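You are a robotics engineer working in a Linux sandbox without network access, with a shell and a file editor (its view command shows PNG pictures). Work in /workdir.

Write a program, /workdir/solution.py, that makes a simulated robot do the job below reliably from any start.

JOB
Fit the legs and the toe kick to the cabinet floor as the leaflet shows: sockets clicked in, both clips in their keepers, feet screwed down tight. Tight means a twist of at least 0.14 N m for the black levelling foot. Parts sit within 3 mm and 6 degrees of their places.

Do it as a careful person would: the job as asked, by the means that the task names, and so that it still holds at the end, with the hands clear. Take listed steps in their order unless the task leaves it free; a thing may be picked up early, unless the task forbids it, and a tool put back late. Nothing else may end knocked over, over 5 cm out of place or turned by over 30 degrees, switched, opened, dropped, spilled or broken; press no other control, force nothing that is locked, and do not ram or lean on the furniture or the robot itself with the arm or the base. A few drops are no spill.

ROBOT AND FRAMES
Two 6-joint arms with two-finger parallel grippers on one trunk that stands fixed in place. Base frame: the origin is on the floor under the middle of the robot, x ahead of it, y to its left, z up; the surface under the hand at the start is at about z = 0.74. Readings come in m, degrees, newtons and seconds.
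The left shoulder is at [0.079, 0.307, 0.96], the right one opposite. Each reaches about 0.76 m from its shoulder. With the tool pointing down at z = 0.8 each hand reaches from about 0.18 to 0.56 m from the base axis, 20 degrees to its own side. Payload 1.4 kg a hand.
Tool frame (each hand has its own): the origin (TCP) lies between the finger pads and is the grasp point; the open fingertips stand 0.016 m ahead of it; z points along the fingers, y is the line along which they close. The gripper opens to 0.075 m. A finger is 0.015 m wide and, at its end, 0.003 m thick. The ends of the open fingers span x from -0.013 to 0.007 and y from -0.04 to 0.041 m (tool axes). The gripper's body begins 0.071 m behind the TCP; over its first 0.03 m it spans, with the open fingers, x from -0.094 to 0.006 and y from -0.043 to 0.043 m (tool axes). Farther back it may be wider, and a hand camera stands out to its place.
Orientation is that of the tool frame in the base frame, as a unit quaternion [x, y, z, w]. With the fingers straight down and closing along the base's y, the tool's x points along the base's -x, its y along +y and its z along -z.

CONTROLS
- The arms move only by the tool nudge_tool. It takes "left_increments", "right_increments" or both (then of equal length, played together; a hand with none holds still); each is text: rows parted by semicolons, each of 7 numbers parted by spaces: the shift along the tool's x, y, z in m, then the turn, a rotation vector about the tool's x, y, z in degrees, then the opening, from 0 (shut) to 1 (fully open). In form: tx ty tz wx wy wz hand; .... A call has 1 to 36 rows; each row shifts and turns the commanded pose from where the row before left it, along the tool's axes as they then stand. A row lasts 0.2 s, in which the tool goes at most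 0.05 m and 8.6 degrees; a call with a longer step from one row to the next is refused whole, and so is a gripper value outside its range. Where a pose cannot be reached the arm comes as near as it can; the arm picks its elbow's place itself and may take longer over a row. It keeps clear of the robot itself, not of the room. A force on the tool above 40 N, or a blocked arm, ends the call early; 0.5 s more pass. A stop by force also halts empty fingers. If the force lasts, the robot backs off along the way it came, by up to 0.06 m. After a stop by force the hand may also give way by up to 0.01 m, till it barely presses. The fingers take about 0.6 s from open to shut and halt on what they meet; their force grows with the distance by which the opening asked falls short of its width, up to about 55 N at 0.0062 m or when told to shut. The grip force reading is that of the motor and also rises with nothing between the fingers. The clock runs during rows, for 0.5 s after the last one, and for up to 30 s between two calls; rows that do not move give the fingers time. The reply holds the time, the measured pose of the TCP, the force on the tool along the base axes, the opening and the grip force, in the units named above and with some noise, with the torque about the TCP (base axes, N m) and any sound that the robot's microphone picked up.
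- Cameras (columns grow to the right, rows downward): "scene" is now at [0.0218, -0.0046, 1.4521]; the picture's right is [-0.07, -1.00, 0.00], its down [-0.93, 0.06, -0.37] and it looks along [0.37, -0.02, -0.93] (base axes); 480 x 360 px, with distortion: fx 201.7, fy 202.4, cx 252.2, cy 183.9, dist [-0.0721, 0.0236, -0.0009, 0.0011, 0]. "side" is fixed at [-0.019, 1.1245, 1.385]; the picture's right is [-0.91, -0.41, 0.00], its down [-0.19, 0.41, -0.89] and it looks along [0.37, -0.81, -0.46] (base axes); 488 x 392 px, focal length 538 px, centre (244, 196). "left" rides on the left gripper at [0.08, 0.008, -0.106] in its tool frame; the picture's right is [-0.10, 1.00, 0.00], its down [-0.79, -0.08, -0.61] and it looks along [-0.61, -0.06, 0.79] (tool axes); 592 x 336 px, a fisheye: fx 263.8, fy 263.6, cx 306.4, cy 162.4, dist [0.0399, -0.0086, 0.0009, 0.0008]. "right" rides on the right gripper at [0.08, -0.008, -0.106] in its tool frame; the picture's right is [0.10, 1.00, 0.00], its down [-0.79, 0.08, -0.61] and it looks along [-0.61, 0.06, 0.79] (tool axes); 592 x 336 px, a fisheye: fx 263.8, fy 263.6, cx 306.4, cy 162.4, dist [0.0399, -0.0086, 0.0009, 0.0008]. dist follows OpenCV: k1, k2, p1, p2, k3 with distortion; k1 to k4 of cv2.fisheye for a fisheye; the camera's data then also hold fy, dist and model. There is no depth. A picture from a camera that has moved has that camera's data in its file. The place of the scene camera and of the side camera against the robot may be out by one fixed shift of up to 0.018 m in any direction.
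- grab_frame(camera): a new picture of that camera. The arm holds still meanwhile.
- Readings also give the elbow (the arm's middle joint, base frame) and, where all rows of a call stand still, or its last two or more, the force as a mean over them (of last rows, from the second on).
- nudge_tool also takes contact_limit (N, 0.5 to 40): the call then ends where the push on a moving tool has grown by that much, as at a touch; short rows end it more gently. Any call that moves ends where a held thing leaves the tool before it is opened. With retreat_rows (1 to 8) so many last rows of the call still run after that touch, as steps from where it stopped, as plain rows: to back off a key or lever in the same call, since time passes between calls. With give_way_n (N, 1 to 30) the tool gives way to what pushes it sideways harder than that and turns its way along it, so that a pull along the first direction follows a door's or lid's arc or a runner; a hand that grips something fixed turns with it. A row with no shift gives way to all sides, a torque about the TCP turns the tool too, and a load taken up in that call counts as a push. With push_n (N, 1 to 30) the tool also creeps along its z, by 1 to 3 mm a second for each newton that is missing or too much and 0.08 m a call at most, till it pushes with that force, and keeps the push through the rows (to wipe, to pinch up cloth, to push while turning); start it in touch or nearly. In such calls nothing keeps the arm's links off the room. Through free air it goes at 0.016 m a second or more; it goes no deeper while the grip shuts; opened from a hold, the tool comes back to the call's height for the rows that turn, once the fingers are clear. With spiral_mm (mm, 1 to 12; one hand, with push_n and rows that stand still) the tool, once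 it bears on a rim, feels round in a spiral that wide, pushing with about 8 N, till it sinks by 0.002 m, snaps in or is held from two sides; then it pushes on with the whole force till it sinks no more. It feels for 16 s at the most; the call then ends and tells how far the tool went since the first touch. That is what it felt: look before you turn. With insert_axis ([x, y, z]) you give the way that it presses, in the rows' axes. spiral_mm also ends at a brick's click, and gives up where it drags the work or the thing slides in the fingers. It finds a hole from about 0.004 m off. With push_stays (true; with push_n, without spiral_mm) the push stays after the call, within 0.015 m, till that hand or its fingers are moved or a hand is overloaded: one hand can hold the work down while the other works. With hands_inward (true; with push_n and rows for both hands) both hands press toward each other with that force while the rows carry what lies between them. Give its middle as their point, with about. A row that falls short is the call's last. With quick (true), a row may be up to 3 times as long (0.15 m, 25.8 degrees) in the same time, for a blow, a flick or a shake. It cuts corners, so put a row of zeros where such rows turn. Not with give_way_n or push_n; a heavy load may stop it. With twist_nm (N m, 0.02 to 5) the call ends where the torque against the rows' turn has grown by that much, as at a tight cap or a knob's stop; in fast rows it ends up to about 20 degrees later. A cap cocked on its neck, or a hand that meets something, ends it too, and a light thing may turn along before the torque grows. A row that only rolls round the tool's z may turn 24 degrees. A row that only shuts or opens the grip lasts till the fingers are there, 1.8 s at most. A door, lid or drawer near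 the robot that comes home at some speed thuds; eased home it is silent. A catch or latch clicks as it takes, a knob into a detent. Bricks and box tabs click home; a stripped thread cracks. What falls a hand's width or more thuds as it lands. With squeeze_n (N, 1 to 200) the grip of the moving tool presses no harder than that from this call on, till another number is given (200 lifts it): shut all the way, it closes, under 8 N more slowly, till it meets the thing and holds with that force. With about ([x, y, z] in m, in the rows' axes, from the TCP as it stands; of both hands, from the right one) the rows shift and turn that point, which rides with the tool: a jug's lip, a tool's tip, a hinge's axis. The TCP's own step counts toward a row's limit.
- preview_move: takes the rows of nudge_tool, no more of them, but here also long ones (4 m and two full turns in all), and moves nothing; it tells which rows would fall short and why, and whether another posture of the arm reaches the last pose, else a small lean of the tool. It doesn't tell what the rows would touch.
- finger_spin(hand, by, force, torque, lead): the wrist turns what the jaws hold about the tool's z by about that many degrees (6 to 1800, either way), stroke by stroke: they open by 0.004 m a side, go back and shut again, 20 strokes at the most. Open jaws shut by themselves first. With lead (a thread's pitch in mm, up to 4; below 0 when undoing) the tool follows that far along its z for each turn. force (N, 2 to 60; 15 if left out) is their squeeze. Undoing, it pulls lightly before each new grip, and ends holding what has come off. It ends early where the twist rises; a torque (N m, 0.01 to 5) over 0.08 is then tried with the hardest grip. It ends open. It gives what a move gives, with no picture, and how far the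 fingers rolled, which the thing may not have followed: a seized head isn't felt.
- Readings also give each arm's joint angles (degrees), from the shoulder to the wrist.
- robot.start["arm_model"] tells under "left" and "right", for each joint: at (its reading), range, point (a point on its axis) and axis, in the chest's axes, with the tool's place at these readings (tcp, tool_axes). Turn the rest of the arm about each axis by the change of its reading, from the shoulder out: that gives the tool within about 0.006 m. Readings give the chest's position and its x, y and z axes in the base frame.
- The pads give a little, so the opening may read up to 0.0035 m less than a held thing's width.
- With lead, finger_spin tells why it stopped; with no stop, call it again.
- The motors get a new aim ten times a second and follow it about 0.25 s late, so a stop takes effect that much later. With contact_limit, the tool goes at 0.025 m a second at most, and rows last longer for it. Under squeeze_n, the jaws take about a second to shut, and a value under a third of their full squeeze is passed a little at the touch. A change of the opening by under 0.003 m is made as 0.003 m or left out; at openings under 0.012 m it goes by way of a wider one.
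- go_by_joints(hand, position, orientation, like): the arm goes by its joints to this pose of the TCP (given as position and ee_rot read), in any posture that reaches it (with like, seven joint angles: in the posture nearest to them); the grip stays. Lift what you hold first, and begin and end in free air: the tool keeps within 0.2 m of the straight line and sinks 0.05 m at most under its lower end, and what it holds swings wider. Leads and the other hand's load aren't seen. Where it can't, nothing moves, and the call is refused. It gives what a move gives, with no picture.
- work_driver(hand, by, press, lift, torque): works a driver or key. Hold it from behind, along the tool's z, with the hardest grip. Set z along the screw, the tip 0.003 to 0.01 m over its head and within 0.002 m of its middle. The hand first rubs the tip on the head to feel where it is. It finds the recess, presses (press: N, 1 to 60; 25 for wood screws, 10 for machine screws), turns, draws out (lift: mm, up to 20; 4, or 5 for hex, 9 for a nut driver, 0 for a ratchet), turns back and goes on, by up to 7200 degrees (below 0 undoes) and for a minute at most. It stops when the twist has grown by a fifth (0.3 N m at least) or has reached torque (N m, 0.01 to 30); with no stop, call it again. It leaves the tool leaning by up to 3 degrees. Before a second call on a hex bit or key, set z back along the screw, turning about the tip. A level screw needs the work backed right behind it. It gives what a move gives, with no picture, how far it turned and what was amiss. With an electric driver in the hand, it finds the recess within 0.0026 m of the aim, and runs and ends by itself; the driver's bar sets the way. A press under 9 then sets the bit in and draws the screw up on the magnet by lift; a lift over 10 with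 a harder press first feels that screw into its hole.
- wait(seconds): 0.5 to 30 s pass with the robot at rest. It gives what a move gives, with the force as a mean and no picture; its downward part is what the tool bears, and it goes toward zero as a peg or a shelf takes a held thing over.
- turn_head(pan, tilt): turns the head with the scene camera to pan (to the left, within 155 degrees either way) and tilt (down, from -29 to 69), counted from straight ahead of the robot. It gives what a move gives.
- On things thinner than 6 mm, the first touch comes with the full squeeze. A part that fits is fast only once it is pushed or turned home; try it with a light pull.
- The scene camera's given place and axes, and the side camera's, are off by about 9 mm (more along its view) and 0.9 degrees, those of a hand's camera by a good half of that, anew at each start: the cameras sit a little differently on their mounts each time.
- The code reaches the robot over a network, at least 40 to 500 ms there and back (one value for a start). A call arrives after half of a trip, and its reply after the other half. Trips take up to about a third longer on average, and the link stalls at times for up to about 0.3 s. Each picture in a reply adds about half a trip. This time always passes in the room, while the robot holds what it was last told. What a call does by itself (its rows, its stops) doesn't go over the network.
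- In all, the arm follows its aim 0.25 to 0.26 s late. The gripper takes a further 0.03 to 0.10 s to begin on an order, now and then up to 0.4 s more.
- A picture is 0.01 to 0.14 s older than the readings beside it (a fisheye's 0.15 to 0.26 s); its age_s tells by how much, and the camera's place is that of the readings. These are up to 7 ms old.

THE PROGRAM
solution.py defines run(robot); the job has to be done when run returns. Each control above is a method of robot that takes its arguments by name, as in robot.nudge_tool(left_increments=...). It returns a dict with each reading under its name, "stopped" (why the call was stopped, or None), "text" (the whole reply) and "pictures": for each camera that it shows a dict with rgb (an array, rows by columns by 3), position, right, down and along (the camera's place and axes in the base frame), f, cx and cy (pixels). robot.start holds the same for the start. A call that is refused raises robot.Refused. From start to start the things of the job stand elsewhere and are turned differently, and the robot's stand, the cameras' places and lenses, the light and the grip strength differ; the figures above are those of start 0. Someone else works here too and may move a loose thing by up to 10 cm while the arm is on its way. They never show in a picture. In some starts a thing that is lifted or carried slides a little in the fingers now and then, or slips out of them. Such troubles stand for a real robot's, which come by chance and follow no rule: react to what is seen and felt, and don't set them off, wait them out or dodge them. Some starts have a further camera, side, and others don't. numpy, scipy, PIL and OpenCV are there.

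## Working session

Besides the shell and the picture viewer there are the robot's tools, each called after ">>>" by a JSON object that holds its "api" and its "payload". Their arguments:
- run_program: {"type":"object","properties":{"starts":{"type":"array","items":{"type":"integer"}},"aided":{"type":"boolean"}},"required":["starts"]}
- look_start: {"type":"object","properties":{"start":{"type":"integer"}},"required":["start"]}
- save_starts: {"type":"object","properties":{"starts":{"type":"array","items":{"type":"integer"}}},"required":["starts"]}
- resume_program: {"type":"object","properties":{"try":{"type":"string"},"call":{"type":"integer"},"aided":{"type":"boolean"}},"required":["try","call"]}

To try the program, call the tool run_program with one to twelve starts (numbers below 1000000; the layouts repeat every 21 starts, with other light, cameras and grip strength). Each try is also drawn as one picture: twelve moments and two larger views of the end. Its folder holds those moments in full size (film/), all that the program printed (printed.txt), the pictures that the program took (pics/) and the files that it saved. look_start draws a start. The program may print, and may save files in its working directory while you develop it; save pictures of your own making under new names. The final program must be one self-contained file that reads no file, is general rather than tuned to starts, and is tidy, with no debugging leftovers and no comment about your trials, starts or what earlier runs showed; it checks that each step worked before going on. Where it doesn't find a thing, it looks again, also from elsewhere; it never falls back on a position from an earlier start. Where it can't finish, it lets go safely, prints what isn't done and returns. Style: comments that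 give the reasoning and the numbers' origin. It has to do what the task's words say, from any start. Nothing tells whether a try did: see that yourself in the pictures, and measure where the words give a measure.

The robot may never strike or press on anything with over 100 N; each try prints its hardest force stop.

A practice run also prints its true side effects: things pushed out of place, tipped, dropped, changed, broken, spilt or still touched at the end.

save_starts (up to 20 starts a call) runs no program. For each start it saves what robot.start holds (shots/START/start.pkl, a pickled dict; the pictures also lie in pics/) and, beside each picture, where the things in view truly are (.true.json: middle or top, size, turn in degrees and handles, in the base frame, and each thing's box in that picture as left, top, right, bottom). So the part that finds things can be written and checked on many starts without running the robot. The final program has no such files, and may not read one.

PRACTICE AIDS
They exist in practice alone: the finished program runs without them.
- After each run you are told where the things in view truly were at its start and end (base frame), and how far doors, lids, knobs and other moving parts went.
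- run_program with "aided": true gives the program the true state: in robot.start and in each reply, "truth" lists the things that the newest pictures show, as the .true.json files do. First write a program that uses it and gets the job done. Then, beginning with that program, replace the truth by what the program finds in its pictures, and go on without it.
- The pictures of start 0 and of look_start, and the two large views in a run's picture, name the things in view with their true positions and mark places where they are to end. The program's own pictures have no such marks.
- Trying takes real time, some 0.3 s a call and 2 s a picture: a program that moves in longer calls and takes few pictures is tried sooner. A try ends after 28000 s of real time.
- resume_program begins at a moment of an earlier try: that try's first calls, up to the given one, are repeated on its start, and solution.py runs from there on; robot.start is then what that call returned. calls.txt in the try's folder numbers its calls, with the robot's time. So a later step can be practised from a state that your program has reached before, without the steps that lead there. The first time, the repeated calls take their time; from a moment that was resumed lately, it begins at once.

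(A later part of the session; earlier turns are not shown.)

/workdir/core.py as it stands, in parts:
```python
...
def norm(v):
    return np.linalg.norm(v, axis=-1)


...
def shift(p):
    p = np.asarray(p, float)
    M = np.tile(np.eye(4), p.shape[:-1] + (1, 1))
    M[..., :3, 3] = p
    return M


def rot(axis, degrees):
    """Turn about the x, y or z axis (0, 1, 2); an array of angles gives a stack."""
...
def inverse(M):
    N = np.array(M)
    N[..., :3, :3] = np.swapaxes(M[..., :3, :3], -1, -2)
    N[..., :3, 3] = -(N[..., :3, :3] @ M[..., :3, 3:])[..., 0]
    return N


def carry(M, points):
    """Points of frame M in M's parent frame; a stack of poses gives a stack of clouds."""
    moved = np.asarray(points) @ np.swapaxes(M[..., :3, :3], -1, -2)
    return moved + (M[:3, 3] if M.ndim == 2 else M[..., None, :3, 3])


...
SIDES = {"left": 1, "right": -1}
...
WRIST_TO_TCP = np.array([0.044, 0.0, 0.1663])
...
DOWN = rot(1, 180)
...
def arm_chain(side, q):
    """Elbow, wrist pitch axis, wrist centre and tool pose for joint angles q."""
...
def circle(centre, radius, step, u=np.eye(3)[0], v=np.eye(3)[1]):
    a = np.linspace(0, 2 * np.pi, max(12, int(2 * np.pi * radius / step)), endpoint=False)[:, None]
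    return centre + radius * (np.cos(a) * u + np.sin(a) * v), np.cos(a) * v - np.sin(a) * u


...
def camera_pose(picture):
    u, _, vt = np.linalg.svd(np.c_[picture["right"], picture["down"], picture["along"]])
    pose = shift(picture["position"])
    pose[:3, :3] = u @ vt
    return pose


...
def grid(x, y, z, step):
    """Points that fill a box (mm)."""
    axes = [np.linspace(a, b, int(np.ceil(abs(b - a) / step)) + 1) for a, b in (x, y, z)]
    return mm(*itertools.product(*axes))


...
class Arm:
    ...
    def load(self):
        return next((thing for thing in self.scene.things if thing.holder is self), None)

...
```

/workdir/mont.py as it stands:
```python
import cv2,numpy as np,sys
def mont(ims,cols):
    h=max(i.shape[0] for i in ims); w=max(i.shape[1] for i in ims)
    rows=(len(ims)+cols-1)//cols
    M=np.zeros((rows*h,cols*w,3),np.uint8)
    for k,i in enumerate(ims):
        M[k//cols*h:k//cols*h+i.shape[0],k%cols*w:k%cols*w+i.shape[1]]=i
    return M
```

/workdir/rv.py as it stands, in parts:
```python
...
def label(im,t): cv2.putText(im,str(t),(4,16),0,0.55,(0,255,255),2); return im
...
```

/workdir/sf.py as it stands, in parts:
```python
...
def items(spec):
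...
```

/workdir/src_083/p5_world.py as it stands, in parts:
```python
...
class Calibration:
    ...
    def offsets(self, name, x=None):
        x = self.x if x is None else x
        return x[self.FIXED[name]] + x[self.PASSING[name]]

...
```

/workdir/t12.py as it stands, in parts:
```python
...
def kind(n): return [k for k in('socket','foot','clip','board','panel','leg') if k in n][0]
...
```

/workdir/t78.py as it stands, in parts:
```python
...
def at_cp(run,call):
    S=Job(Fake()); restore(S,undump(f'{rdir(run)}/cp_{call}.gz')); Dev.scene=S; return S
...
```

```bash
cd /workdir && sed -n 1,37p src/p4_kinds.py; sed -n 135,183p src/p5_world.py; grep -h "leant" runs/079_start234/log.txt | cut -c1-400; grep -h -o "leant[^|]*" runs/*/log.txt | sort | uniq -c | sort -rn | head; grep -l "leant" runs/*/log.txt; cat > t79.py <<'E'
from t78 import *
S=at_cp('083_start259',1021); a=S.arms['right']
P,T=arm_chain(a.side,a.joints+S.calibration.offsets('right')); print(a.joints.round(0)); print((P*1000).round(0)); print((T[:3,3]*1000).round(0), T[:3,2].round(2))
for t in S.things: print(t.kind.name,(t.middle*1000).round(0))
E
python3 t79.py 2>&1 | tail -25
```

```text
# ------------------------------------------------------------------------------------ grasps

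# The middle of the pads' last 16 mm, in the tool frame: this point goes on the part.
PAD = mm(-2, 0, 8)
FINGERTIP = mm(2, 0, 16.5)
FULL_OPENING = 0.075


def grid(x, y, z, step):
    """Points that fill a box (mm)."""
    axes = [np.linspace(a, b, int(np.ceil(abs(b - a) / step)) + 1) for a, b in (x, y, z)]
    return mm(*itertools.product(*axes))


def finger_points():
    """Points on a finger's outside, closer together toward the tip."""
    sections = np.array(FINGER_SECTIONS)[::-1]
    rings = []
    for z in (16.5, 12.5, 7, 0, -9, -20, -32, -45, -57, -66):
        back, front, thick = (np.interp(z, sections[:, 0], sections[:, k]) for k in (1, 2, 3))
        rings.append(grid((back, front), (0, thick), (z, z), 7 if z > -10 else 22))
    return np.vstack(rings)


FINGER_POINTS = finger_points()
CAMERA_PLACE = mm(80, 0, -106)
# Housing, wrist motors and the camera's stalk. The camera is a 24 mm cube, 8 mm to the arm's side.
BODY_POINTS = np.vstack([grid((-94, 12), (-46, 46), (-68, -68), 23),
                         grid((-94, 12), (-46, 46), (-101, -101), 46),
                         grid((-80, -8), (-36, 36), (-195, -125), 36),
                         grid((-120, -120), (-30, 30), (-195, -140), 60),
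                         grid((30, 60), (0, 0), (-110, -110), 15)])
CAMERA_POINTS = carry(shift(CAMERA_PLACE) @ rot(1, -37.5), grid((-12, 12), (-13, 13), (-24, 0), 26))



def largest(mask):
    _, labels, stats, _ = cv2.connectedComponentsWithStats(mask.astype(np.uint8))
    return labels == 1 + stats[1:, cv2.CC_STAT_AREA].argmax() if len(stats) > 1 else labels > 0


def filled(mask):
    """The convex hull of a mask."""
    out = np.zeros(mask.shape, np.uint8)
    if mask.any():
        cv2.fillConvexPoly(out, cv2.convexHull(cv2.findNonZero(mask.astype(np.uint8))), 1)
    return out > 0


def stamp(heights, shape, X):
    """Raise a height map to the tops of a shape's solids."""
    for solid in shape.solids:
        points = carry(X, solid.points)
        hull = cv2.convexHull(np.stack(cells(points)[::-1], -1))
        x, y, w, h = cv2.boundingRect(hull)
        patch = cv2.fillConvexPoly(np.zeros((h, w), np.float32), hull - np.int32([x, y]),
                                   float(points[:, 2].max()))
        np.maximum(heights[y:y + h, x:x + w], patch, out=heights[y:y + h, x:x + w])


class Obstacles:
    """A height map, widened by each of some clearances."""

    CLEARANCES = (0.002, 0.004, 0.008, 0.014, 0.022)

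    def __init__(self, heights):
        self.maps = []
        for step in np.diff((0,) + self.CLEARANCES):
            heights = cv2.dilate(heights, disc(round(step / CELL)))
            self.maps.append(heights)

    def level(self, points, margin):
        """How many of the clearances each cloud keeps while it stays a margin above the map."""
        rows, columns = cells(points)
        flat, z = rows * MAP_SHAPE[1] + columns, points[..., 2] - margin
        level, alive = np.zeros(len(points), int), np.arange(len(points))
        for heights in self.maps:
            alive = alive[(z[alive] > heights.ravel()[flat[alive]]).all(-1)]
            level[alive] += 1
        return level


# ------------------------------------------------------------------------------------- scene

1519   call 1009 nudge_tool {} the left forearm leant on something, up to 6 N
      1 leant on something, up to 6 N
      1 leant on something, up to 47 N 
      1 leant on something, up to 20 N 
runs/079_start234/log.txt
runs/083_start259/log.txt
[ 10.  30. 136.  25.  37. -62.]
[[ 210. -274. 1188.]
 [ 325. -255.  965.]
 [ 313. -257.  892.]]
[ 255. -132.  789.] [-0.2  0.6 -0.8]
toe kick [371. -82. 801.]
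socket [543.  50. 763.]
socket [ 546. -210.  763.]
socket [ 421. -211.  763.]
socket [418.  49. 763.]
leg [ 546. -210.  803.]
leg [543.  50. 803.]
leg [ 421. -211.  803.]
leg [418.  49. 803.]
clip [407.  49. 789.]
clip [ 409. -212.  791.]
foot [ 421. -211.  843.]
foot [543.  50. 843.]
foot [ 546. -210.  843.]
foot [ 221. -140.  765.]
```

```bash
cd /workdir && cat src/p8_plan.py
```

```text
# ---------------------------------------------------------------------------------- planning

HOVER = 0.05
# By how much the fingers stand wider than the part as they come and go.
GAPE = 0.014
# The cost of keeping none, one, ... all of the clearances from the things around.
CROWDING = np.array([np.inf, 5, 1.6, 0.6, 0.2, 0])
# What has to be free around a panel that is moved, and around a part that is hard to get at.
PANEL_ROOM = Shape([box((-200, 200), (-135, 135), (0, 99), BLACK)], DARK)
HAND_ROOM = Shape([Tube((0, 0), 150, (0, 99), BLACK)], DARK)


class Access:
    """For a part at a pose: what each grasp (columns) costs each arm (rows), and its tool pose."""

    def __init__(self, arms, kind, pose, obstacles, lift=HOVER, bias=Arm.shyness):
        self.pose, self.widths = pose, kind.widths
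        tools = pose @ kind.alike[:, None] @ kind.grasps
        lean = 180 - tilt(tools)
        costs = np.full((len(arms),) + lean.shape, np.inf)
        for cost, arm in zip(costs, arms):
            near = np.nonzero(lean < 62)
            q = arm.joints_at(tools[near])
            room = np.minimum(joint_room(q), joint_room(arm.joints_at(shift(lift * UP) @ tools[near])))
            # The wrist is soft, so a leaning tool presses badly; at the end of a range it
            # cannot correct its place.
            value = (lean[near] / 30) ** 2 + 6 / np.maximum(room, 1) + (q[:, 5] / 200) ** 2
            for width in np.unique(kind.widths):
                k = np.flatnonzero((room > 2) & (kind.widths[near[1]] == width))
                chosen = near[0][k], near[1][k]
                cost[chosen] = value[k] + CROWDING[arm.clearance(tools[chosen], width + GAPE, obstacles)]
            cost += bias(arm, tools)
        self.costs = costs.min(1)
        self.tools = tools[costs.argmin(1), np.arange(len(kind.grasps))]


class Move:
    """One pick and place: the tool's poses at both ends, and where the part is to be."""

    def __init__(self, arms, thing, start, target, costs):
        self.index = np.unravel_index(costs.argmin(), costs.shape)
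        self.thing, self.arm, self.cost = thing, arms[self.index[0]], costs[self.index]
        self.pick, self.place, self.target = start.tools[self.index], target.tools[self.index], target.pose
        self.width, self.final = start.widths[self.index[1]], False
        # Fingers that go down beside the board come along their own line, to keep clear of it.
        self.way_up = self.pick[:3, 2] / self.pick[2, 2] if thing.kind is BOARDS else UP
        self.top = carry(start.pose, thing.kind.points)[:, 2].max() - carry(self.pick, FINGER_POINTS)[:, 2].min()
        self.hover = self.raised(max(HOVER, self.top + 0.02))

    def raised(self, height):
        return shift(height * self.way_up) @ self.pick


class Drag(Move):
    """A way to bring a part within reach of the grasps. The fingertips nip its near end and lift
    it a little or, with no width between them, hook into it and draw it along. Wanted is the
    shift that would serve best."""

    def __init__(self, arm, thing, wanted, pick, width, cost, obstacles):
        self.arm, self.thing, self.pick, self.width, self.final = arm, thing, pick, width, False
        points = carry(thing.pose, thing.kind.points)
        self.top = points[:, 2].max() - carry(pick, FINGERTIP)[2]
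        # Under the platform the fingers come along their own line, and have no room to lift.
        self.way_up, back, lift = (pick[:3, 2] / pick[2, 2], 0.11, 0.004) if wanted[0] > 0 else (UP, 0.03, 0.025)
        self.hover, lift = shift(0.035 * UP) @ pick @ shift(-back * UP), lift * (width > 0)
        ways = carry(rot(2, np.arange(-60, 61, 15)), np.outer(np.arange(0.01, 0.145, 0.01), unit(wanted)))
        gains = norm(wanted) - norm(wanted - ways)
        if not width:
            # A hook that goes sideways slips out.
            gains *= unit(ways) @ unit(pick[:3, 2] * [1, 1, 0]) < -0.7

        def room(height):
            shifts = shift(ways.reshape(-1, 3) + height * UP)
            hand = arm.clearance(shifts @ pick, width, obstacles) * (joint_room(arm.joints_at(shifts @ pick)) > 0.5)
            return np.minimum(obstacles.level(carry(shifts, points), -0.006), hand).reshape(gains.shape)

        gains /= 1 + CROWDING[np.minimum.accumulate(room(lift), 1)] / 4 + CROWDING[room(0)] / 2
        i, k = np.unravel_index(gains.argmax(), gains.shape)
        self.way = ways[i, k]
        self.track = shift([0 * UP, lift * UP, *(ways[i, :k + 1] + lift * UP), self.way]) @ pick
        self.cost = 30 + cost - 60 * gains.max() if gains.max() > 0.015 else np.inf


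def cheapest(complaint, *choices):
    """The cheapest move in the first of the choices that has one that can be made."""
    for moves in choices:
        best = min(moves, key=lambda move: move.cost, default=None)
        if best is not None and np.isfinite(best.cost):
            return best
    raise Trouble(complaint)


def nipped(tool, points):
    """The tool's pose centred on the points that lie between its fingers, their width, and the
    risk that they slip out: the contacts should face each other, with nothing wider just beyond."""
    x, y, z = 1000 * carry(inverse(tool), points).T
    sections = np.array(FINGER_SECTIONS)[::-1]
    back, front = (np.interp(z, sections[:, 0], sections[:, k]) for k in (1, 2))
    held, beyond = ((z < 13.5 + more) & (x > back - more) & (x < front + more) for more in (-1, 5))
    if held.sum() < 6 or not 15 < np.ptp(y[held]) < 55:
        return tool, 0, np.inf
    low, high = y[held].min(), y[held].max()
    one, other = (np.c_[x, z][held & (np.abs(y - side) < 1)] for side in (low, high))
    skew = cKDTree(one).query(other)[0].min() / (high - low)
    flare, depth = np.ptp(y[beyond]) - (high - low), 13.5 - z[held].min()
    risk = 8 * skew + flare + 12 / depth if skew < 0.35 and flare < 3.5 else np.inf
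    return tool @ shift(mm(0, (low + high) / 2, 0)), (high - low) / 1000, risk


class Planner(Survey):
    # The move that is being prepared, and what it costs to give it up.
    intent = None

    def seats(self, kind):
        """Poses of the fitted parts in the panel's frame."""
        if kind is BOARDS:
            return [shift(mm(0, -99.8, 0))]
        height = {SOCKETS: 0, LEGS: 6, CLIPS: 22, FEET: 84 - 14.6}[kind]
        return [shift(mm(x, y, height)) for x, y in SOCKET_PLACES[-kind.count:]]

    def spots(self, thing, heights, reserved=()):
        """Free, level places where a part can be put down to be taken in another way: upright or,
        as the hand may not be able to right it in one go, overturned no farther than it is.
        Reserved are shapes, with their poses, that have to stay free."""
        kind, found = thing.kind, []
        rests = [R for R, _ in kind.poses(15 if kind is BOARDS else 45)
                 if not 1 < tilt(R) < 85 and tilt(R) < tilt(thing.pose) + 15]
        floor = np.where(self.mat, heights, 9).astype(np.float32)
        for seat in self.seats(SOCKETS):
            stamp(floor, Shape([box((-50, 50), (-40, 40), (0, 99), BLACK)], DARK), self.panel @ seat)
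        for shape, pose in [(BOARD, self.panel @ self.seats(BOARDS)[0]), *reserved]:
            stamp(floor, shape, pose)
        points = grid((200, 640), (-480, 480), (0, 0), 20)
        for R in rests:
            outline, taken = carry(R, kind.points)[::3], []
            around = np.vstack([outline + step for step in grid((-14, 14), (-14, 14), (0, 0), 14)])
            under = floor[cells(points[:, None] + around)]
            # The middle of the table first, as both hands reach it.
            for k in sorted(np.flatnonzero(np.ptp(under, axis=1) < 0.002),
                            key=lambda k: norm(points[k] - [0.38, 0, 0])):
                if under[k].max() < self.support(points[k]) + 0.002 and len(taken) < 14 \
                        and all(norm(points[k] - p) > 0.085 for p in taken):
                    taken.append(points[k])
                    found.append(shift(points[k] + self.support(points[k]) * UP) @ R)
        return found

    def heights_when_fitted(self, thing):
        """The heights around a loose part by the time at which it will be wanted."""
        heights = self.heights([thing])
        for kind in LEAFLET_ORDER[:LEAFLET_ORDER.index(thing.kind) + 1]:
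            for seat in self.seats(kind) if kind is not BOARDS or thing.kind is not BOARDS else ():
                stamp(heights, kind.shape, self.panel @ seat)
        return heights

    def access(self, thing, heights=None):
        """The grasps of a loose part where it lies. If the fixtures leave room for none, the
        fingers have to open less and use up the margin with which these were mapped."""
        heights = self.heights([thing]) if heights is None else heights
        for closer in (0, 2, 4):
            obstacles = Obstacles(np.where(heights > self.fixed, heights, cv2.erode(self.fixed, disc(closer))))
            access = Access(self.arms.values(), thing.kind, thing.pose, obstacles, bias=self.reluctance)
            access.costs += 4 * closer
            if np.isfinite(access.costs).any():
                break
        return access

    def reluctance(self, arm, tools):
        """A hand on its way to a part keeps to its plan unless another is far better."""
        if self.intent is None:
            return arm.shyness(tools)
        move, loyalty = self.intent
        change = 10 * norm((tools - move.pick)[..., :3, 3]) + norm((tools - move.pick)[..., :3, :3]).max(-1)
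        return arm.shyness(tools) + loyalty * np.minimum(change + (arm is not move.arm), 1)

    def plan_aside(self, thing, reserved=()):
        """The cheapest move of a part, loose or held, to some free spot near it."""
        arm, heights = thing.holder, self.heights([thing])
        arms = [arm] if arm else list(self.arms.values())
        kind = thing.kind.held_as(thing.X, arm.load_width) if arm else thing.kind
        start, obstacles, moves = None if arm else self.access(thing), Obstacles(self.heights_when_fitted(thing)), []
        # The long board may have no other room than that from which it was taken.
        for X in self.spots(thing, heights, reserved) + ([arm.load_from] if arm and thing.kind is BOARDS else []):
            # A part that sits deep in the fingers is let go with their tips on the table.
            stage = Access(arms, kind, shift(0.006 * UP * bool(arm)) @ X, obstacles)
            effort = 5 * norm(X[:3, 3] - thing.middle) + (norm(stage.tools - arm.pose).max(-1) if arm else start.costs)
            moves.append(Move(arms, thing, start or stage, stage, stage.costs + kind.costs + effort))
        return cheapest(f"there is no way to put the {kind.name} aside", moves, () if arm else self.drags(thing))

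    def lies_on(self, thing, kind, seat):
        """Whether a thing lies on a part's seat (base frame) or within a finger's breadth of it."""
        points = carry(thing.pose, thing.kind.points)
        points = points[points[:, 2] > self.panel[2, 3] + 0.005]
        return cKDTree(carry(seat, kind.points)[:, :2]).query(points[:, :2])[0].min(initial=1) < 0.015

    def goal(self, kind, seat, heights):
        """The grasps at a seat, and what each costs for the fitting itself."""
        goal = Access(self.arms.values(), kind, seat, Obstacles(heights), kind.stroke + 0.025)
        # Beyond 30 degrees of lean the wrist gives way so much under a push that parts jam.
        return goal, (2 * goal.costs + np.maximum(150 - tilt(goal.tools), 0) / 2 + kind.blindness
                      + np.where(kind.costs > 1, np.inf, kind.costs))

    def panel_way(self):
        """The shift of the panel, if any is needed, that brings the toe kick's place within reach."""
        def cost(nearer):
            return self.goal(BOARDS, shift([-nearer, 0, 0]) @ self.panel @ self.seats(BOARDS)[0], self.fixed)[1].min()

        def rubbing(way):
            track = carry(shift(np.outer((0.3, 0.6, 1), way)) @ self.panel, grid((-195, 195), (-120, 120), (0, 0), 5))
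            return (self.fixed[cells(track)] > TABLE + 0.005).sum() + 500 * abs(way[1])

        # These costs stand for some 25 and 15 degrees of lean. The soft arms pull 12 mm short.
        if cost(0) < 4.5:
            return None
        nearer = 0.012 + next((d for d in np.arange(0.01, 0.13, 0.01) if cost(d) < 3.3), 0.13)
        return min((np.array([-nearer, y, 0]) for y in np.arange(-0.03, 0.031, 0.005)), key=rubbing)

    def plan(self, kind, seat):
        """The first move of the cheapest way to bring one of the loose parts to its seat."""
        arms = list(self.arms.values())
        # A part of this kind that lies on the seat has to be the one, or it would be in the way.
        things = [thing for thing in self.loose(kind) if self.lies_on(thing, kind, seat)] or self.loose(kind)
        if not things:
            raise Trouble(f"no {kind.name} is to be found")
        goal, to_go = self.goal(kind, seat, self.heights(things if len(things) == 1 else ()))
        if not np.isfinite(to_go).any():
            raise Trouble(f"no hand reaches the seat of the {kind.name}")
        starts, moves = {}, []
        for thing in things:
            start = starts[thing] = self.access(thing)
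            moves.append(Move(arms, thing, start, goal, start.costs + to_go))
            moves[-1].final = True
        if moves and min(move.cost for move in moves) < to_go.min() + 5:
            return min(moves, key=lambda move: move.cost)

        # Putting a part down on the way costs 4; an overturned clip may need that several times.
        for thing, start in starts.items():
            if not np.isfinite(start.costs).any():
                continue
            heights = self.heights([thing])
            obstacles = Obstacles(heights)
            stages = [Access(arms, kind, X, obstacles) for X in self.spots(thing, heights)]
            onward = to_go
            for _ in range(6):
                values = [stage.costs + kind.costs + 4 + (stage.costs + onward).min() for stage in stages]
                onward = np.min([to_go, *values], 0)
            moves += [Move(arms, thing, start, stage, start.costs + value) for stage, value in zip(stages, values)]
            if min(move.cost for move in moves) < to_go.min() + 10:
                break
        return cheapest(f"no {kind.name} can be taken", moves, itertools.chain(*map(self.drags, things)),
                        itertools.chain(*map(self.clearing, things)))

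    def clearing(self, thing):
        """The way to put aside the nearest loose part that may keep the hands from a thing."""
        outline = cKDTree(carry(thing.pose, thing.kind.points)[:, :2])
        gaps = {other: outline.query(carry(other.pose, other.kind.points)[:, :2])[0].min()
                for other in self.loose() if other is not thing}
        for other in sorted((other for other in gaps if gaps[other] < 0.1), key=gaps.get):
            with contextlib.suppress(Trouble):
                yield self.plan_aside(other, [(HAND_ROOM, shift(thing.middle))])
                return

    def drags(self, thing):
        """The most promising ways to drag a small part that lies far out, or half under the platform."""
        arm = min(self.arms.values(), key=lambda arm: norm(thing.middle - shoulder(arm.side)))
        under = thing.middle[0] < PLATFORM_EDGE + 0.05 and abs(thing.middle[1]) < 0.48
        x, y, _ = wanted = mm(100, 0, 0) if under else (shoulder(arm.side) - thing.middle) * [1, 1, 0]
        if not under and norm(wanted) < 0.55 or thing.kind is BOARDS:
            return
        heights = self.heights([thing])
        heights[np.isclose(heights, PLATFORM_TOP)] = TABLE
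        points = carry(thing.pose, np.vstack([run[0] for solid in thing.kind.shape.solids
                                              for run in solid.edges(UP, 0.0015)]))
        floor, holds, obstacles = points[:, 2].min(), [], Obstacles(heights)
        # Toward the robot the hand leans backward, to either side as the wrist allows.
        fan, least, half_turn = (48, 20, 180) if under else (24, 32, 0)
        headings = np.degrees(np.arctan2(-y, -x)) + np.linspace(-fan, fan, 7)
        for heading, lean in itertools.product(headings, range(least, 69, 3)):
            # A nip that fails shoots the part farther out, so a hole is the better hold.
            # On its side the hand reaches 2 cm farther.
            if thing.kind is SOCKETS and tilt(thing.pose) < 45 or thing.kind is CLIPS and abs(thing.pose[2, 2]) > 0.9:
                # In a ring the tip stays short of the middle, as the finger lies on the near rim.
                hole = carry(thing.pose, mm(0, 0, 22)) - 0.008 * UP if thing.kind is SOCKETS else \
                    carry(shift([*thing.pose[:2, 3], floor]) @ rot(2, heading), mm(-4, 0, 11))
                holds += [(tool, 0, lean / 6) for tool in
                          hand_pose(hole, heading, lean) @ rot(2, [90, -90]) @ shift(mm(2, 0, 0) - FINGERTIP)]
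                continue
            for roll, height in itertools.product(range(-60, 61, 15), np.arange(0.008, 0.033, 0.004)):
                tips = carry(shift([*thing.middle[:2], floor + height]) @ rot(2, heading), grid((8, -34), (0, 0), (0, 0), 2))
                tools = hand_pose(tips, heading, lean) @ rot(2, roll + half_turn) @ shift(-FINGERTIP)
                # As far in as the arm reaches, or the platform lets it.
                tools = tools[joint_room(arm.joints_at(tools)) > 1]
                holds += [nipped(tool, points) for tool in (tools[4:13:4] if under else tools[:1])]
        rated = []
        for tool, width, risk in holds:
            room = joint_room(arm.joints_at(tool)) if np.isfinite(risk) else 0
            if room > 0.5:
                risk += 2 / room + CROWDING[arm.clearance(tool[None], width + GAPE, obstacles)[0]]
                rated += [(tool, width, risk + self.reluctance(arm, tool))] * bool(np.isfinite(risk))
        for hold in sorted(rated, key=lambda hold: hold[2])[:12]:
            yield Drag(arm, thing, wanted, *hold, obstacles)
```

```bash
cd /workdir && grep -h -o "heard: [^|]*" runs/*/log.txt | sort | uniq -c | sort -rn | head; grep -l "heard:[^|]*pop" runs/*/log.txt; grep -h "heard:[^|]*\(pop\|crack\)" runs/*/log.txt | cut -c1-200 | head; grep -n "leant" -B12 runs/079_start234/log.txt | cut -c1-160 | head -20; python3 - <<'E'
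import cv2,numpy as np
a=cv2.imread('start0/pics/000_side.png'); b=cv2.imread('start0/pics/000_scene.png')
a=cv2.resize(a,None,fx=2,fy=2,interpolation=cv2.INTER_CUBIC); cv2.imwrite('tmp/a.png',a)
E
```

```text
    361 heard: snap
      4 heard: thud
      3 heard: pop
      2 heard: pop 
      1 heard: thud, thud, thud 
      1 heard: thud, thud
      1 heard: thud 
runs/047_start119/log.txt
runs/068_start182/log.txt
runs/069_start194/log.txt
runs/083_start257/log.txt
runs/083_start259/log.txt
 696   call 541 nudge_tool {} heard: pop | stopped in row 6 (left hand): the force on the tool passed its limit at 53 N (the readings are from after the stop); the commanded pose is now the measured o
 388   call 299 nudge_tool {} heard: pop
1989   call 1492 nudge_tool {'squeeze_n': 200} heard: pop
 931   call 712 nudge_tool {} heard: pop
1389   call 1020 nudge_tool {} the right forearm leant on something, up to 47 N | heard: pop | hardest press of base, trunk or arm so far: 47 N | stopped in row 5 (right hand): the arm was blocked (fo
1010-1502   see True q0.61 s0.58 n98 c0.78 [ 2.5 -5.7  3.7] [-0.6  0.5 -0. ] foot [252 -16 759] t180
1011-1502   see False q0.09 s0.08 n16 c0.07 [ 0. -0.  0.] [0. 0. 0.] socket [ 168 -137  757] t1
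1012-1505   see False q0.13 s0.12 n23 c0.10 [ 0.  0. -0.] [0. 0. 0.] leg [175 -18 756] t90
1013-1505   see False q0.17 s0.14 n29 c0.08 [ 0. -0.  0.] [0. 0. 0.] socket [ 168 -137  757] t1
1014-1506 plan foot [252 -16 759] left c23.6 g55 w3.0 lean53 room16 roll-51 -> lean37 room25 roll-41 [280 200 763] STAGE 1.6s
1015-1509   settle 1 [ 1.1  0.3 -0.6] [ 0.3 -0.5  0.4] F1
1016-1510   settle 2 [-0.4 -0.2 -0.6] [-0.1  0.1 -0. ] F3
1017-1512 >> grasped foot w46.0 call 1005
1018-1517 picture 132 left call 1008
1019-1517   learn panel_in q0.72 s0.72 n120 [ 0.4 -2.1 -1.5] [-0.2  0.1 -0. ] off [-0.3  0.5  0.1 -4.1  2.1  0.1] None
1020-1517   see True q0.65 s0.64 n68 c0.85 [ 1.  -0.7  3. ] [-2.3 -1.5 -0.4] foot [280 219 789] t93
1021-1517 >> watch 132 q0.65 [ -34.4 -131.6  -37.8] [  0.3 -92.9   0.9] no truth
1022:1519   call 1009 nudge_tool {} the left forearm leant on something, up to 6 N
```

View /workdir/tmp/a.png

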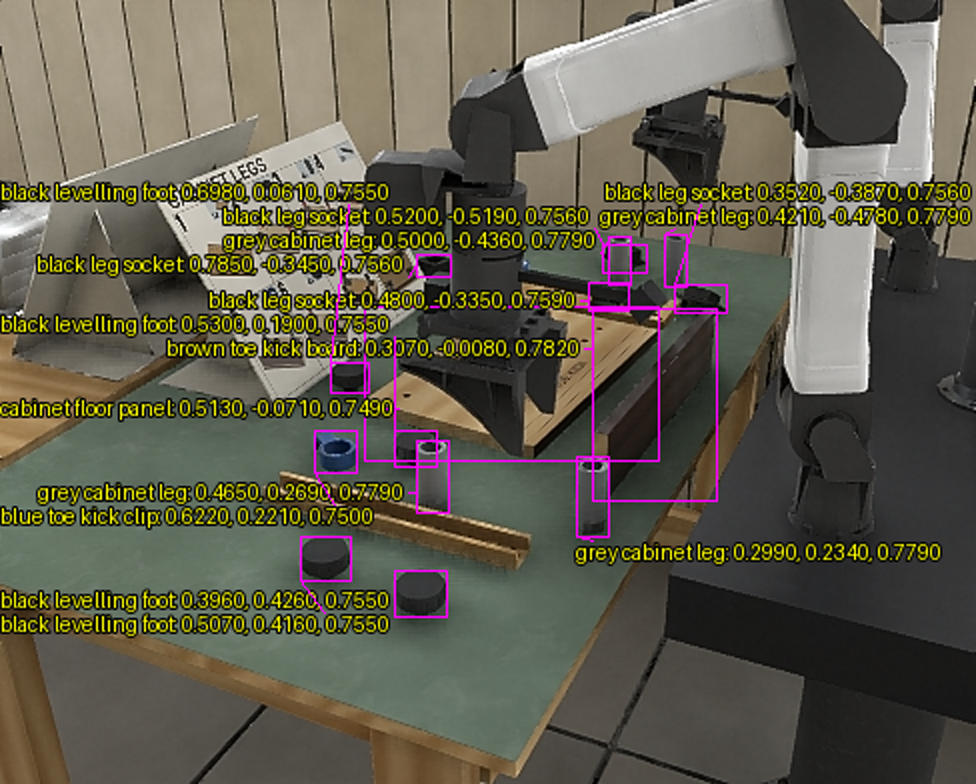

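```bash
cd /workdir && for r in 047_start119 068_start182 069_start194; do echo "--- $r"; grep -B7 -A8 "heard:[^|]*pop" runs/$r/log.txt | grep -v "learn\|  see" | cut -c1-170; done; grep -c "heard: snap" runs/083_start2*/log.txt; grep "heard: snap" runs/083_start259/log.txt runs/083_start257/log.txt | cut -c1-120; ls runs/083_start259 | grep -v gz
```

```text
--- 047_start119
 679 plan toe kick [284 219 783] left c9.7 g7 w0.6 lean30 room20 roll-46 -> lean30 room6 roll99 [567  96 758] final 0.1s
 680   settle 1 [ 1.4  0.8 -1.4] [ 0.2  0.  -0.4]
 683   settle 4 [ 3.3 -3.1 -1.7] [-0.3 -1.1 -0.3]
 683   call 532 nudge_tool {'squeeze_n': 200} stopped in row 1 (left hand): the force on the tool passed its limit at 44 N (the readings are from after the stop); the com
 686   settle 4 [17.8 -1.7 -0.4] [ 0.3 -6.2  0.5]
 688 >> grasped toe kick w15.8 call 539
 696   call 541 nudge_tool {} heard: pop | stopped in row 6 (left hand): the force on the tool passed its limit at 53 N (the readings are from after the stop); the comman
 696 !! TROUBLE the left arm was stopped on its way: stopped in row 6 (left hand): the force on the tool passed its limit at 53 N (the readings are from after the stop); 
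 696 CHECKPOINT  541
 698 plan toe kick [546 107 868] left c3.4 g0 w0.6 lean30 room13 roll90 -> lean30 room13 roll90 [300 200 740] STAGE 1.8s
 700   call 542 nudge_tool {} left hand out of reach, approached as far as the arm can: row 3 (row 3: joint 4 at its end (1 is at the shoulder); short by 0.01 m and 0.0 d
 700 !! TROUBLE the left arm was stopped on its way: out of reach call 542 pic 72 attempt recover set_down travel follow
 700 CHECKPOINT  542
 702 plan toe kick [510 124 941] left c3.4 g0 w0.6 lean30 room13 roll90 -> lean30 room13 roll90 [300 200 740] STAGE 1.5s
 707 picture 73 left call 545
--- 068_start182
 381 >>   work 292  F [12.7  1.2  6.3] T [-0.12, 0.57, 0.13] w41.0
 382 >>   work 293  F [12.5  3.4  4.6] T [-0.74, 0.67, 0.14] w41.0
 383 >>   work 294  F [12.6  0.4  6.8] T [-0.15, 0.57, 0.19] w41.0
 384 >>   work 295  F [13.5  2.5  4.3] T [-0.76, 0.68, 0.13] w41.0
 385 >>   work 296  F [13.   0.5  6.1] T [-0.23, 0.55, 0.2] w41.0
 386 >>   work 297  F [11.1  0.3  6.4] T [-0.22, 0.19, 0.14] w41.0
 387 >>   work 298  F [13.2  2.3  4.9] T [-0.28, 0.59, 0.21] w41.0
 388   call 299 nudge_tool {} heard: pop
 388 >>   work 299  F [9.4 1.6 4.5] T [-0.11, -0.05, 0.11] w41.0
 389   call 300 nudge_tool {} heard: snap
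 389 >>   work 300  F [12.6  0.5  5.8] T [-0.36, 0.57, 0.17] w41.0
 390 >>   work 301  F [12.6  2.8  5.4] T [-0.72, 0.65, 0.09] w41.0
 391 >>   work 302  F [12.2  0.7  6.2] T [-0.25, 0.55, 0.23] w41.0
 392 >>   work 303  F [13.1  1.9  2.2] T [-0.49, 0.31, 0.09] w41.0
 393 >>   work 304  F [13.1  0.5  4.8] T [-0.33, 0.43, 0.19] w41.0
 394 >>   work 305  F [12.7  2.4  4. ] T [-0.63, 0.53, 0.15] w41.0
--- 069_start194
1981 plan foot [525 -99 774] right c5.2 g26 w0.0 lean15 room12 roll-10 -> lean15 room19 roll16 [467 -92 827] final 0.0s
1984 picture 161 right call 1488
1985   add foot [ -3   0 -11] y0 t0/180 d0.22
1986 plan foot [525 -97 774] right c5.2 g26 w0.0 lean15 room12 roll-10 -> lean15 room19 roll16 [467 -92 827] final 0.0s
1987   settle 1 [-0.3  0.6 -0. ] [0.8 0.5 0.4] F0
1988   settle 1 [ 0.3  0.1 -1.4] [ 0.2 -0.  -0.1] F2
1989   call 1492 nudge_tool {'squeeze_n': 200} heard: pop
1989 !! TROUBLE the fingers closed to 0.018 m on the foot call 1492 pic 161 attempt step fit_foot bring carry_out grasp close_on
1989 CHECKPOINT  1492
1993 picture 162 scene call 1495
1995 CHECKPOINT  1495
1995 == STEP foot [467. -92.] call 1495 t3079 cpu209
1995 plan foot [525 -97 774] right c5.4 g26 w0.0 lean15 room10 roll-40 -> lean15 room19 roll16 [467 -92 827] final 0.0s
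1998 picture 163 right call 1498
runs/083_start257/log.txt:5
runs/083_start258/log.txt:4
runs/083_start259/log.txt:4
runs/083_start260/log.txt:4
runs/083_start261/log.txt:4
runs/083_start262/log.txt:4
runs/083_start271/log.txt:4
runs/083_start274/log.txt:4
runs/083_start259/log.txt: 128   call 65 nudge_tool {} heard: snap
runs/083_start259/log.txt: 175   call 110 nudge_tool {} heard: snap
runs/083_start259/log.txt: 204   call 135 nudge_tool {} heard: snap
runs/083_start259/log.txt: 234   call 163 nudge_tool {} heard: snap
runs/083_start257/log.txt: 202   call 108 nudge_tool {} heard: snap
runs/083_start257/log.txt: 263   call 159 nudge_tool {} heard: snap
runs/083_start257/log.txt: 314   call 205 nudge_tool {} heard: snap
runs/083_start257/log.txt: 387   call 273 nudge_tool {} heard: snap
runs/083_start257/log.txt: 932   call 713 nudge_tool {} heard: snap
calls.txt
film
film.png
log.txt
pics
printed.txt
solution.py
```

```bash
cd /workdir && ls shots | head -3; cat > t80.py <<'E'
from rv import *
import pickle
ims=[]
for s in sorted(os.listdir('shots'),key=int):
    st=pickle.load(open(f'shots/{s}/start.pkl','rb'))
    if 'side' not in st['pictures']: continue
    for cam in ('side',):
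        p=st['pictures'][cam]; C=camera_pose(p); im=np.ascontiguousarray(p['rgb'][...,::-1]); k=4
        im=cv2.resize((255*(im/255.)**0.6).astype('uint8'),None,fx=k,fy=k,interpolation=cv2.INTER_CUBIC)
        best=None
        for name,sd in SIDES.items():
            q=np.array(st[name+'_joint angles']); q=np.array([-sd*q[0],q[1],q[3],q[4],sd*(q[5]-90),sd*q[6]])
            P,T=arm_chain(sd,q); W=T@inverse(rot(0,q[4])@rot(2,q[5])@DOWN@shift(WRIST_TO_TCP))
            def px(P):
                c=carry(inverse(C),P); return (c[:,:2]/c[:,2:]*p['f']+[p['cx'],p['cy']]+0.5)*k
            d=norm(P[2]-C[:3,3])
            for u in px(carry(W,grid((-30,90),(0,0),(-30,30),30))): cv2.circle(im,tuple(np.int32(u)),3,(0,0,255),-1)
            for u in px(P): cv2.circle(im,tuple(np.int32(u)),4,(0,255,0),-1)
            if best is None or d<best[0]: best=d,px(P)[2]
        x,y=np.int32(best[1]); 
        if y>130 and x>250 and x<im.shape[1]-250: ims.append(label(cv2.resize(im[max(0,y-200):y+240,x-250:x+250],(500,440)),s))
    if len(ims)==6: break
cv2.imwrite('tmp/a.png',mont(ims,3))
E
python3 t80.py
```

```text
0
1
10
```

View /workdir/tmp/a.png

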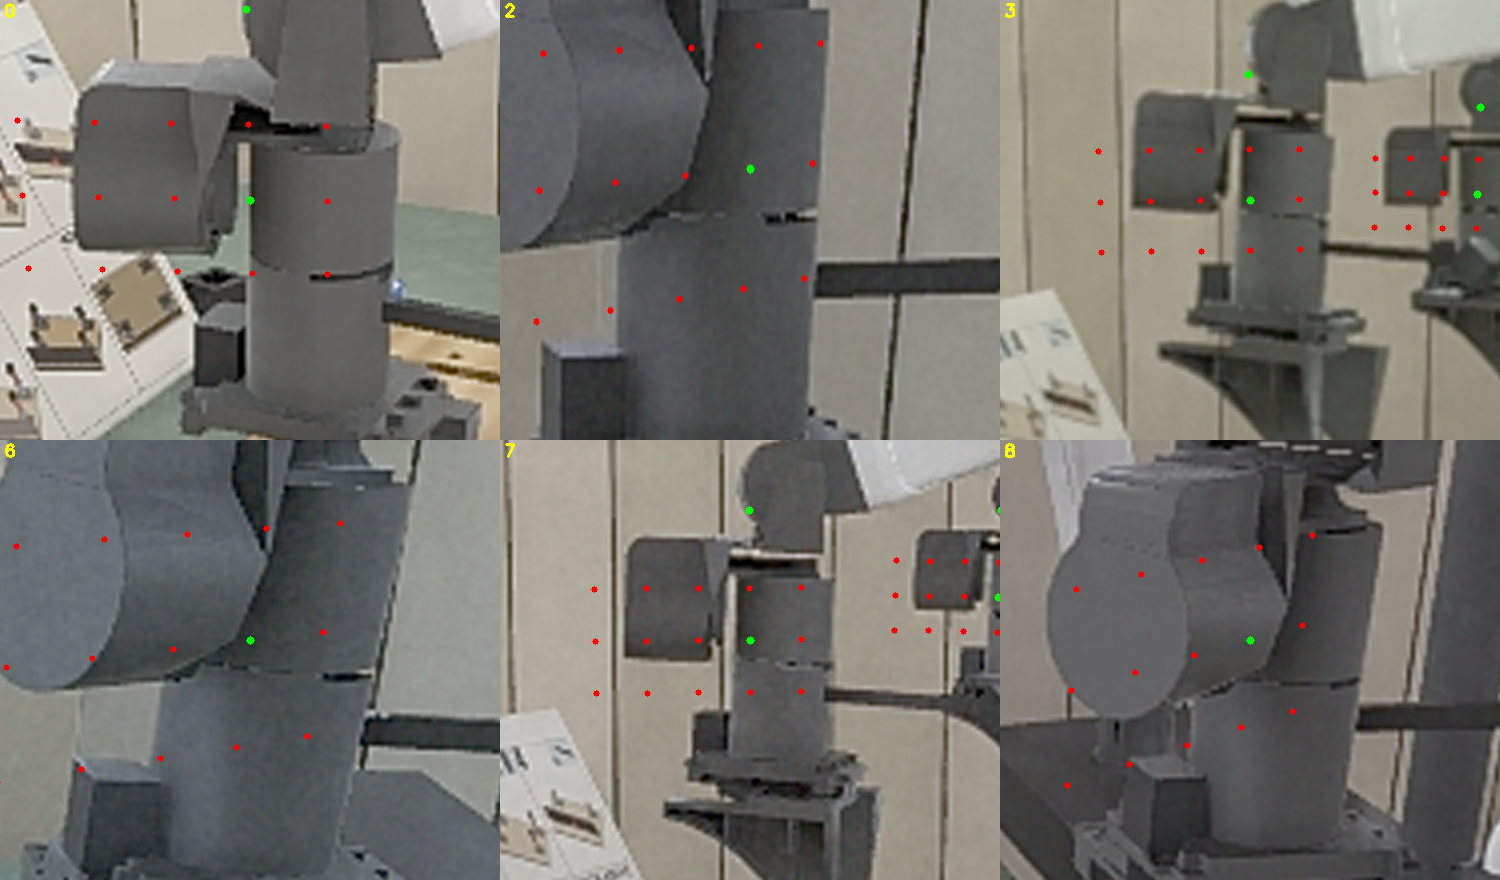

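```bash
cd /workdir && cat ed.py; grep -n "snapped\|self.points(\|hand_points\|push_home" src/*.py hooks.py; sed -n 1,200p hooks.py | grep -n "wrap(" ; cat e9.py | head -30; cat build.py
```

```text
import glob
def sub(a,b,n=1):
    fs=[f for f in glob.glob('/workdir/src/p*.py') if a in open(f).read()]
    assert len(fs)==1,(fs,a)
    s=open(fs[0]).read(); assert n==0 or s.count(a)==n,(s.count(a),a); open(fs[0],'w').write(s.replace(a,b))
def cut(a,b,new):
    """replace from the start of a up to (not including) b"""
    fs=[f for f in glob.glob('/workdir/src/p*.py') if a in open(f).read()]
    assert len(fs)==1,(fs,a)
    s=open(fs[0]).read(); i=s.index(a); j=len(s) if b is None else s.index(b,i+1); open(fs[0],'w').write(s[:i]+new+s[j:])
src/p4_kinds.py:38:def hand_points(opening, side=0):
src/p4_kinds.py:68:            cloud = carry(ring, hand_points(width / 1000 + 0.004))
src/p5_world.py:192:        self.snapped, self.last_loss = False, np.array([0.2, 0, TABLE])
src/p6_arm.py:48:        self.scene.snapped |= "snap" in reply["text"]
src/p6_arm.py:160:            return hand_points(opening, self.side)
src/p6_arm.py:161:        return np.vstack([hand_points(self.width, self.side), carry(self.load.X, self.load.kind.points)])
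src/p6_arm.py:165:        hand = hand_points(opening, self.side)
src/p6_arm.py:177:        points = np.vstack([self.points(opening), self.points(self.opening)])
src/p6_arm.py:239:        fit = fit[obstacles.level(carry(poses[fit], self.points(FULL_OPENING)), 0.03) == 5]
src/p9_job.py:362:    def push_home(self, thing, goal, force):
src/p9_job.py:370:            if self.snapped or reply["short"] or arm.force[2] > force:
src/p9_job.py:376:        self.snapped = False
src/p9_job.py:377:        self.push_home(socket, self.enter(socket, seat, (0, 3.5)), 33)
src/p9_job.py:378:        if not self.snapped:
src/p9_job.py:384:        self.snapped = False
src/p9_job.py:385:        self.push_home(leg, self.enter(leg, seat, (0,)), 9)
59:def wrap(cls,name):
63:@wrap(Scene,'picture')
68:@wrap(Calibration,'learn')
72:@wrap(Scene,'see')
76:@wrap(Scene,'add')
88:@wrap(Arm,'settle')
97:wrap(Planner,'plan')(_planned); wrap(Planner,'plan_aside')(_planned)
116:@wrap(Arm,'work')
119:@wrap(Job,'watch')
123:@wrap(Job,'lower')
129:@wrap(Job,'step')
133:@wrap(Job,'note')
141:@wrap(Job,'gather')
148:@wrap(Job,'stroke')
152:@wrap(Job,'measure')
155:@wrap(Job,'measure_board')
158:@wrap(Job,'grasp')
171:    @wrap(Job,_n)
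@guarded
def run(robot):
    S=resumed(robot,'072_start208',193); S.panel_start=S.panel
    for _ in range(3):
        if S.attempt(S.step,*S.open_steps()[0]): break
        S.attempt(S.recover)
    S.finish()
import glob,sys
src=''.join(open(f).read() for f in sorted(glob.glob('/workdir/src/p*.py')))
open('/workdir/core.py','w').write(src)
if len(sys.argv)>1:
    open('/workdir/solution.py','w').write(src if sys.argv[1]=='final' else src+'\n\n'+open('/workdir/hooks.py').read()+'\n'+(open(sys.argv[1]).read() if sys.argv[1]!='dev' else ''))
```

```bash
cd /workdir && sed -n 1,58p hooks.py | cut -c1-220; sed -n 128,190p hooks.py | cut -c1-240; cat t78.py
```

```text
# ---- development hooks
import time as _time, pickle as _pickle, json as _json, glob as _glob, os as _os, traceback as _tb
np.set_printoptions(precision=1,suppress=True,linewidth=220)
_LOG=open('log.txt','w',buffering=1); _T0=_time.time(); _ST=int(_os.getcwd().split('start')[-1].split('_')[0])
def log(*a): print('%4.0f'%(_time.time()-_T0),*a,file=_LOG)
def kname(n): return [k for k in('socket','foot','clip','board','panel','leg') if k in n][0].replace('board','toe kick')
def yaw(X): return np.degrees(np.arctan2(X[1,0],X[0,0]))
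def fmt(X): return '%s %s'%(np.round(X[:3,3]*1000,1),np.round(np.degrees(Rotation.from_matrix(X[:3,:3]).as_rotvec()),1))
_CENTRE={'socket':5.5,'leg':39,'foot':15.5}
class Dev:
    t=0; truth=[]; pics=0; calls=0; scene=None; last=None
def truth0():
    T={}
    for f in _glob.glob(f'/workdir/shots/{_ST%21}/pics/*.true.json'):
        for t in _json.load(open(f))['things']: T[(t['name'],tuple(t['centre']))]=t
    return list(T.values())
def versus(t,tr):
    if not tr: return '%s %s t%.0f'%(t.kind.name,np.round(t.middle*1000).astype(int),tilt(t.pose))
    u=min(tr,key=lambda u:norm(u['centre']-t.middle)); per=360/len(t.kind.alike); dy=(yaw(t.pose)-u['yaw']+per/2)%per-per/2
    return '%s%s %s y%.0f t%.0f/%d d%.2f'%(t.kind.name,'' if kname(u['name'])==t.kind.name else '!='+kname(u['name']),np.round((t.middle-u['centre'])*1000).astype(int),dy if per>20 else 0,tilt(t.pose),u['tilt'],t.seen_fr
def panel_versus(S,tr):
    for u in tr:
        if 'panel' in u['name']: return 'panel err %s %.1f'%(np.round((S.panel[:3,3]-u['centre'])*1000-[0,0,9],1),(yaw(S.panel)-u['yaw']+180)%360-180)
def draw(v,bodies,s=2):
    im=cv2.resize((255*(v.rgb[:,:,::-1]/255.)**0.7).astype('uint8'),None,fx=s,fy=s,interpolation=cv2.INTER_CUBIC)
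    for i,(sh,X) in enumerate(bodies):
        if sh in (HOUSING,PLATFORM): continue
        for p in Outline(v,sh,X,bodies[:i]+bodies[i+1:],1).uv: cv2.circle(im,tuple(int(a) for a in np.round((p+.5)*s-.5)),int(s>=4),(0,0,255),-1)
    return np.ascontiguousarray(im[::-1,::-1] if v.fisheye else im)
def state(S):
    import copy
    c=S.calibration
    return dict(cal=dict(c.__dict__),mat=S.mat,fixed=S.fixed,mats=dict(S.mats),start=getattr(S,'panel_start',None),
      things=[(t.kind.name,t.X,t.cov,t.seen_from,None if t.holder is None else 'panel' if t.holder is c else t.holder.name) for t in S.things],done=[t.done for t in S.things],
      arms={n:{k:v for k,v in a.__dict__.items() if k!='scene'} for n,a in S.arms.items()})
def restore(S,d):
    S.calibration.__dict__.update(d['cal']); S.mat,S.fixed,S.mats=d['mat'],d['fixed'],d['mats']; K={k.name:k for k in(*SMALL_KINDS,BOARDS)}; S.things=[]; S.panel_start=d.get('start')
    for n,a in d['arms'].items(): S.arms[n].__dict__.update(a)
    for k,X,cov,sf,h in d['things']:
        t=Thing(K[k],X,cov,sf); t.holder=None if h is None else S.calibration if h=='panel' else S.arms[h]; S.things.append(t)
    for t,x in zip(S.things,d.get('done',[])): t.done=x
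def dump(o,name):
    import gzip
    with gzip.open(name,'wb',1) as f: _pickle.dump(o,f)
def undump(name):
    import gzip
    return _pickle.load(gzip.open(name,'rb'))
class Spy:
    def __init__(s,robot): s.r=robot; s.start=robot.start; s.Refused=robot.Refused; Dev.truth=robot.start.get('truth',[])
    def __getattr__(s,name):
        def f(**k):
            r=getattr(s.r,name)(**k); Dev.calls+=1
            if name=='grab_frame': Dev.pic=r['pictures'][k['camera']]; Dev.truth=r.get('truth',[])
            if name!='grab_frame': Dev.t=r.get('t',0)
            extra=[l for l in r['text'].split('\n') if not l.startswith(('t:','left_','right_','left joints','right joints','chest','head pan','stops so far'))]
            if extra and name!='grab_frame': log('  call',Dev.calls,name,{a:b for a,b in k.items() if 'incr' not in a},' | '.join(extra)[:400])
            return r
        return f
    A.send=send; old(S,t,most); del A.send; log('>> lower',' '.join('%.1f:%.1f'%p for p in z),read_rel(t))
@wrap(Job,'step')
def _(old,S,kind,seat):
    checkpoint(S); log('== STEP',kind.name,np.round((S.panel@seat)[:2,3]*1000),'call',Dev.calls,'t%.0f'%Dev.t,'cpu%.0f'%_time.process_time()); old(S,kind,seat)
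    t=S.in_seat(kind,seat); log('== result',kind.name,t and t.done,t and rel(t,seat))
@wrap(Job,'note')
def _(old,S,trouble):
    log('!! TROUBLE',trouble,'call',Dev.calls,'pic',Dev.pics,' '.join(f.name for f in _tb.extract_tb(trouble.__traceback__) if f.name not in('_','<lambda>','_planned'))); old(S,trouble); checkpoint(S)
    if not isinstance(trouble,Trouble): log(_tb.format_exc())
    Dev.troubles=getattr(Dev,'troubles',0)+1
    if Dev.troubles>=MAX_TROUBLES: raise TooMany('too many troubles')
MAX_TROUBLES=7
class TooMany(BaseException): pass
@wrap(Job,'gather')
def _(old,S):
    if not Dev.resumed: surveyed(S)
    old(S)
Dev.resumed=False
def surveyed(S):
    tr=truth0(); dump(state(S),'survey.gz'); log('== survey',panel_versus(S,tr),len(S.things),[k.name for k in S.missing()],'; '.join(versus(t,tr) for t in S.things))
@wrap(Job,'stroke')
def _(old,S,sweep,h):
    A=sweep.arm; log('>> begin z%.1f h%.1f lead%.1f'%(carry(A.pose,sweep.tip)[2]*1000,h*1000,(A.aim-A.read_pose)[2,3]*1000))
    r=old(S,sweep,h); log('>> stroke',sweep.arm.name,sweep.headings[[0,-1]],'lean%.0f'%(180-tilt(sweep.grasp)),r[0],'%.0f h%.1f'%(r[1],r[2]*1000)); return r
@wrap(Job,'measure')
def _(old,S,t,v):
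    r=old(S,t,v); log('>> measure',Dev.pics,r,'q%.2f'%Dev.last.quality,rel(t,seat_of(t))); return r
@wrap(Job,'measure_board')
def _(old,S,t):
    old(S,t); log('>> check_board',rel(t,seat_of(t)))
@wrap(Job,'grasp')
def _(old,S,m,*a):
    old(S,m,*a); log('>> grasped',m.thing.kind.name,'w%.1f'%(m.arm.width*1000),'call',Dev.calls)
_run=run
run=guarded(_run)
def go_on(robot,name,call):
    S=resumed(robot,name,call); start=S.panel_start
    def prepare():
        if start is not None: S.panel_start=start
        if any(a.load or not a.opening for a in S.arms.values()): S.recover()
        if not any(t.done for t in S.things): Job.prepare(S)
    S.prepare=prepare; S.work(); S.finish()
for _n in ('draw_panel','push_panel','draw_nearer'):
    @wrap(Job,_n)
    def _(old,S,a,_n=_n):
        checkpoint(S); log('== ',_n,a*1000 if _n!='draw_nearer' else '','call',Dev.calls); old(S,a); log('== done',_n,fmt(S.panel),panel_versus(S,Dev.truth))
def at_picture(robot,run,n,call):
    pics=_pickle.load(open(f'/workdir/shots/{_ST%21}/start.pkl','rb'))['pictures']; robot.start=dict(robot.start,pictures=pics)
    S=Job(robot); d=undump(f'/workdir/runs/{run}/v%03d.gz'%n)['state']; s=undump(f'/workdir/runs/{run}/survey.gz'); d['mat'],d['fixed']=s['mat'],s['fixed']
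    restore(S,d); Dev.scene=S; Dev.calls=call; Dev.resumed=True; return S
from rv import *; import rv; rv.log=lambda *a:None
import time
def at_cp(run,call):
    S=Job(Fake()); restore(S,undump(f'{rdir(run)}/cp_{call}.gz')); Dev.scene=S; return S
if __name__=='__main__':
  S=at_cp('071_start203',586)
  t=S.loose(CLIPS)[0]; seat=[X for X in S.seats(CLIPS) if not S.in_seat(CLIPS,X)][0]
  for yaw_ in (74,-74,-106,106):
    R=rot(2,yaw_)@CLIPS.rests[1][0]; t.put(shift([0.652,0.39,TABLE])@R); t.put(shift(([0.652,0.39,0]-t.middle)*[1,1,0])@t.pose)
    t0=time.time()
    try: m=S.plan(CLIPS,S.panel@seat); r=(m.cost,m.arm.name,m.target[:3,3]*1000,tilt(m.target))
    except Trouble as e: r=e
    print(yaw_,carry(t.pose,mm(0,-40,0))*1000,'access',S.access(t).costs.min(),r,time.time()-t0)
  H=S.heights([t]); sp=S.spots(t,H); import collections; print(collections.Counter(round(tilt(X)) for X in sp)); print(sorted({tuple(np.round(X[:2,3],1)) for X in sp}))
```

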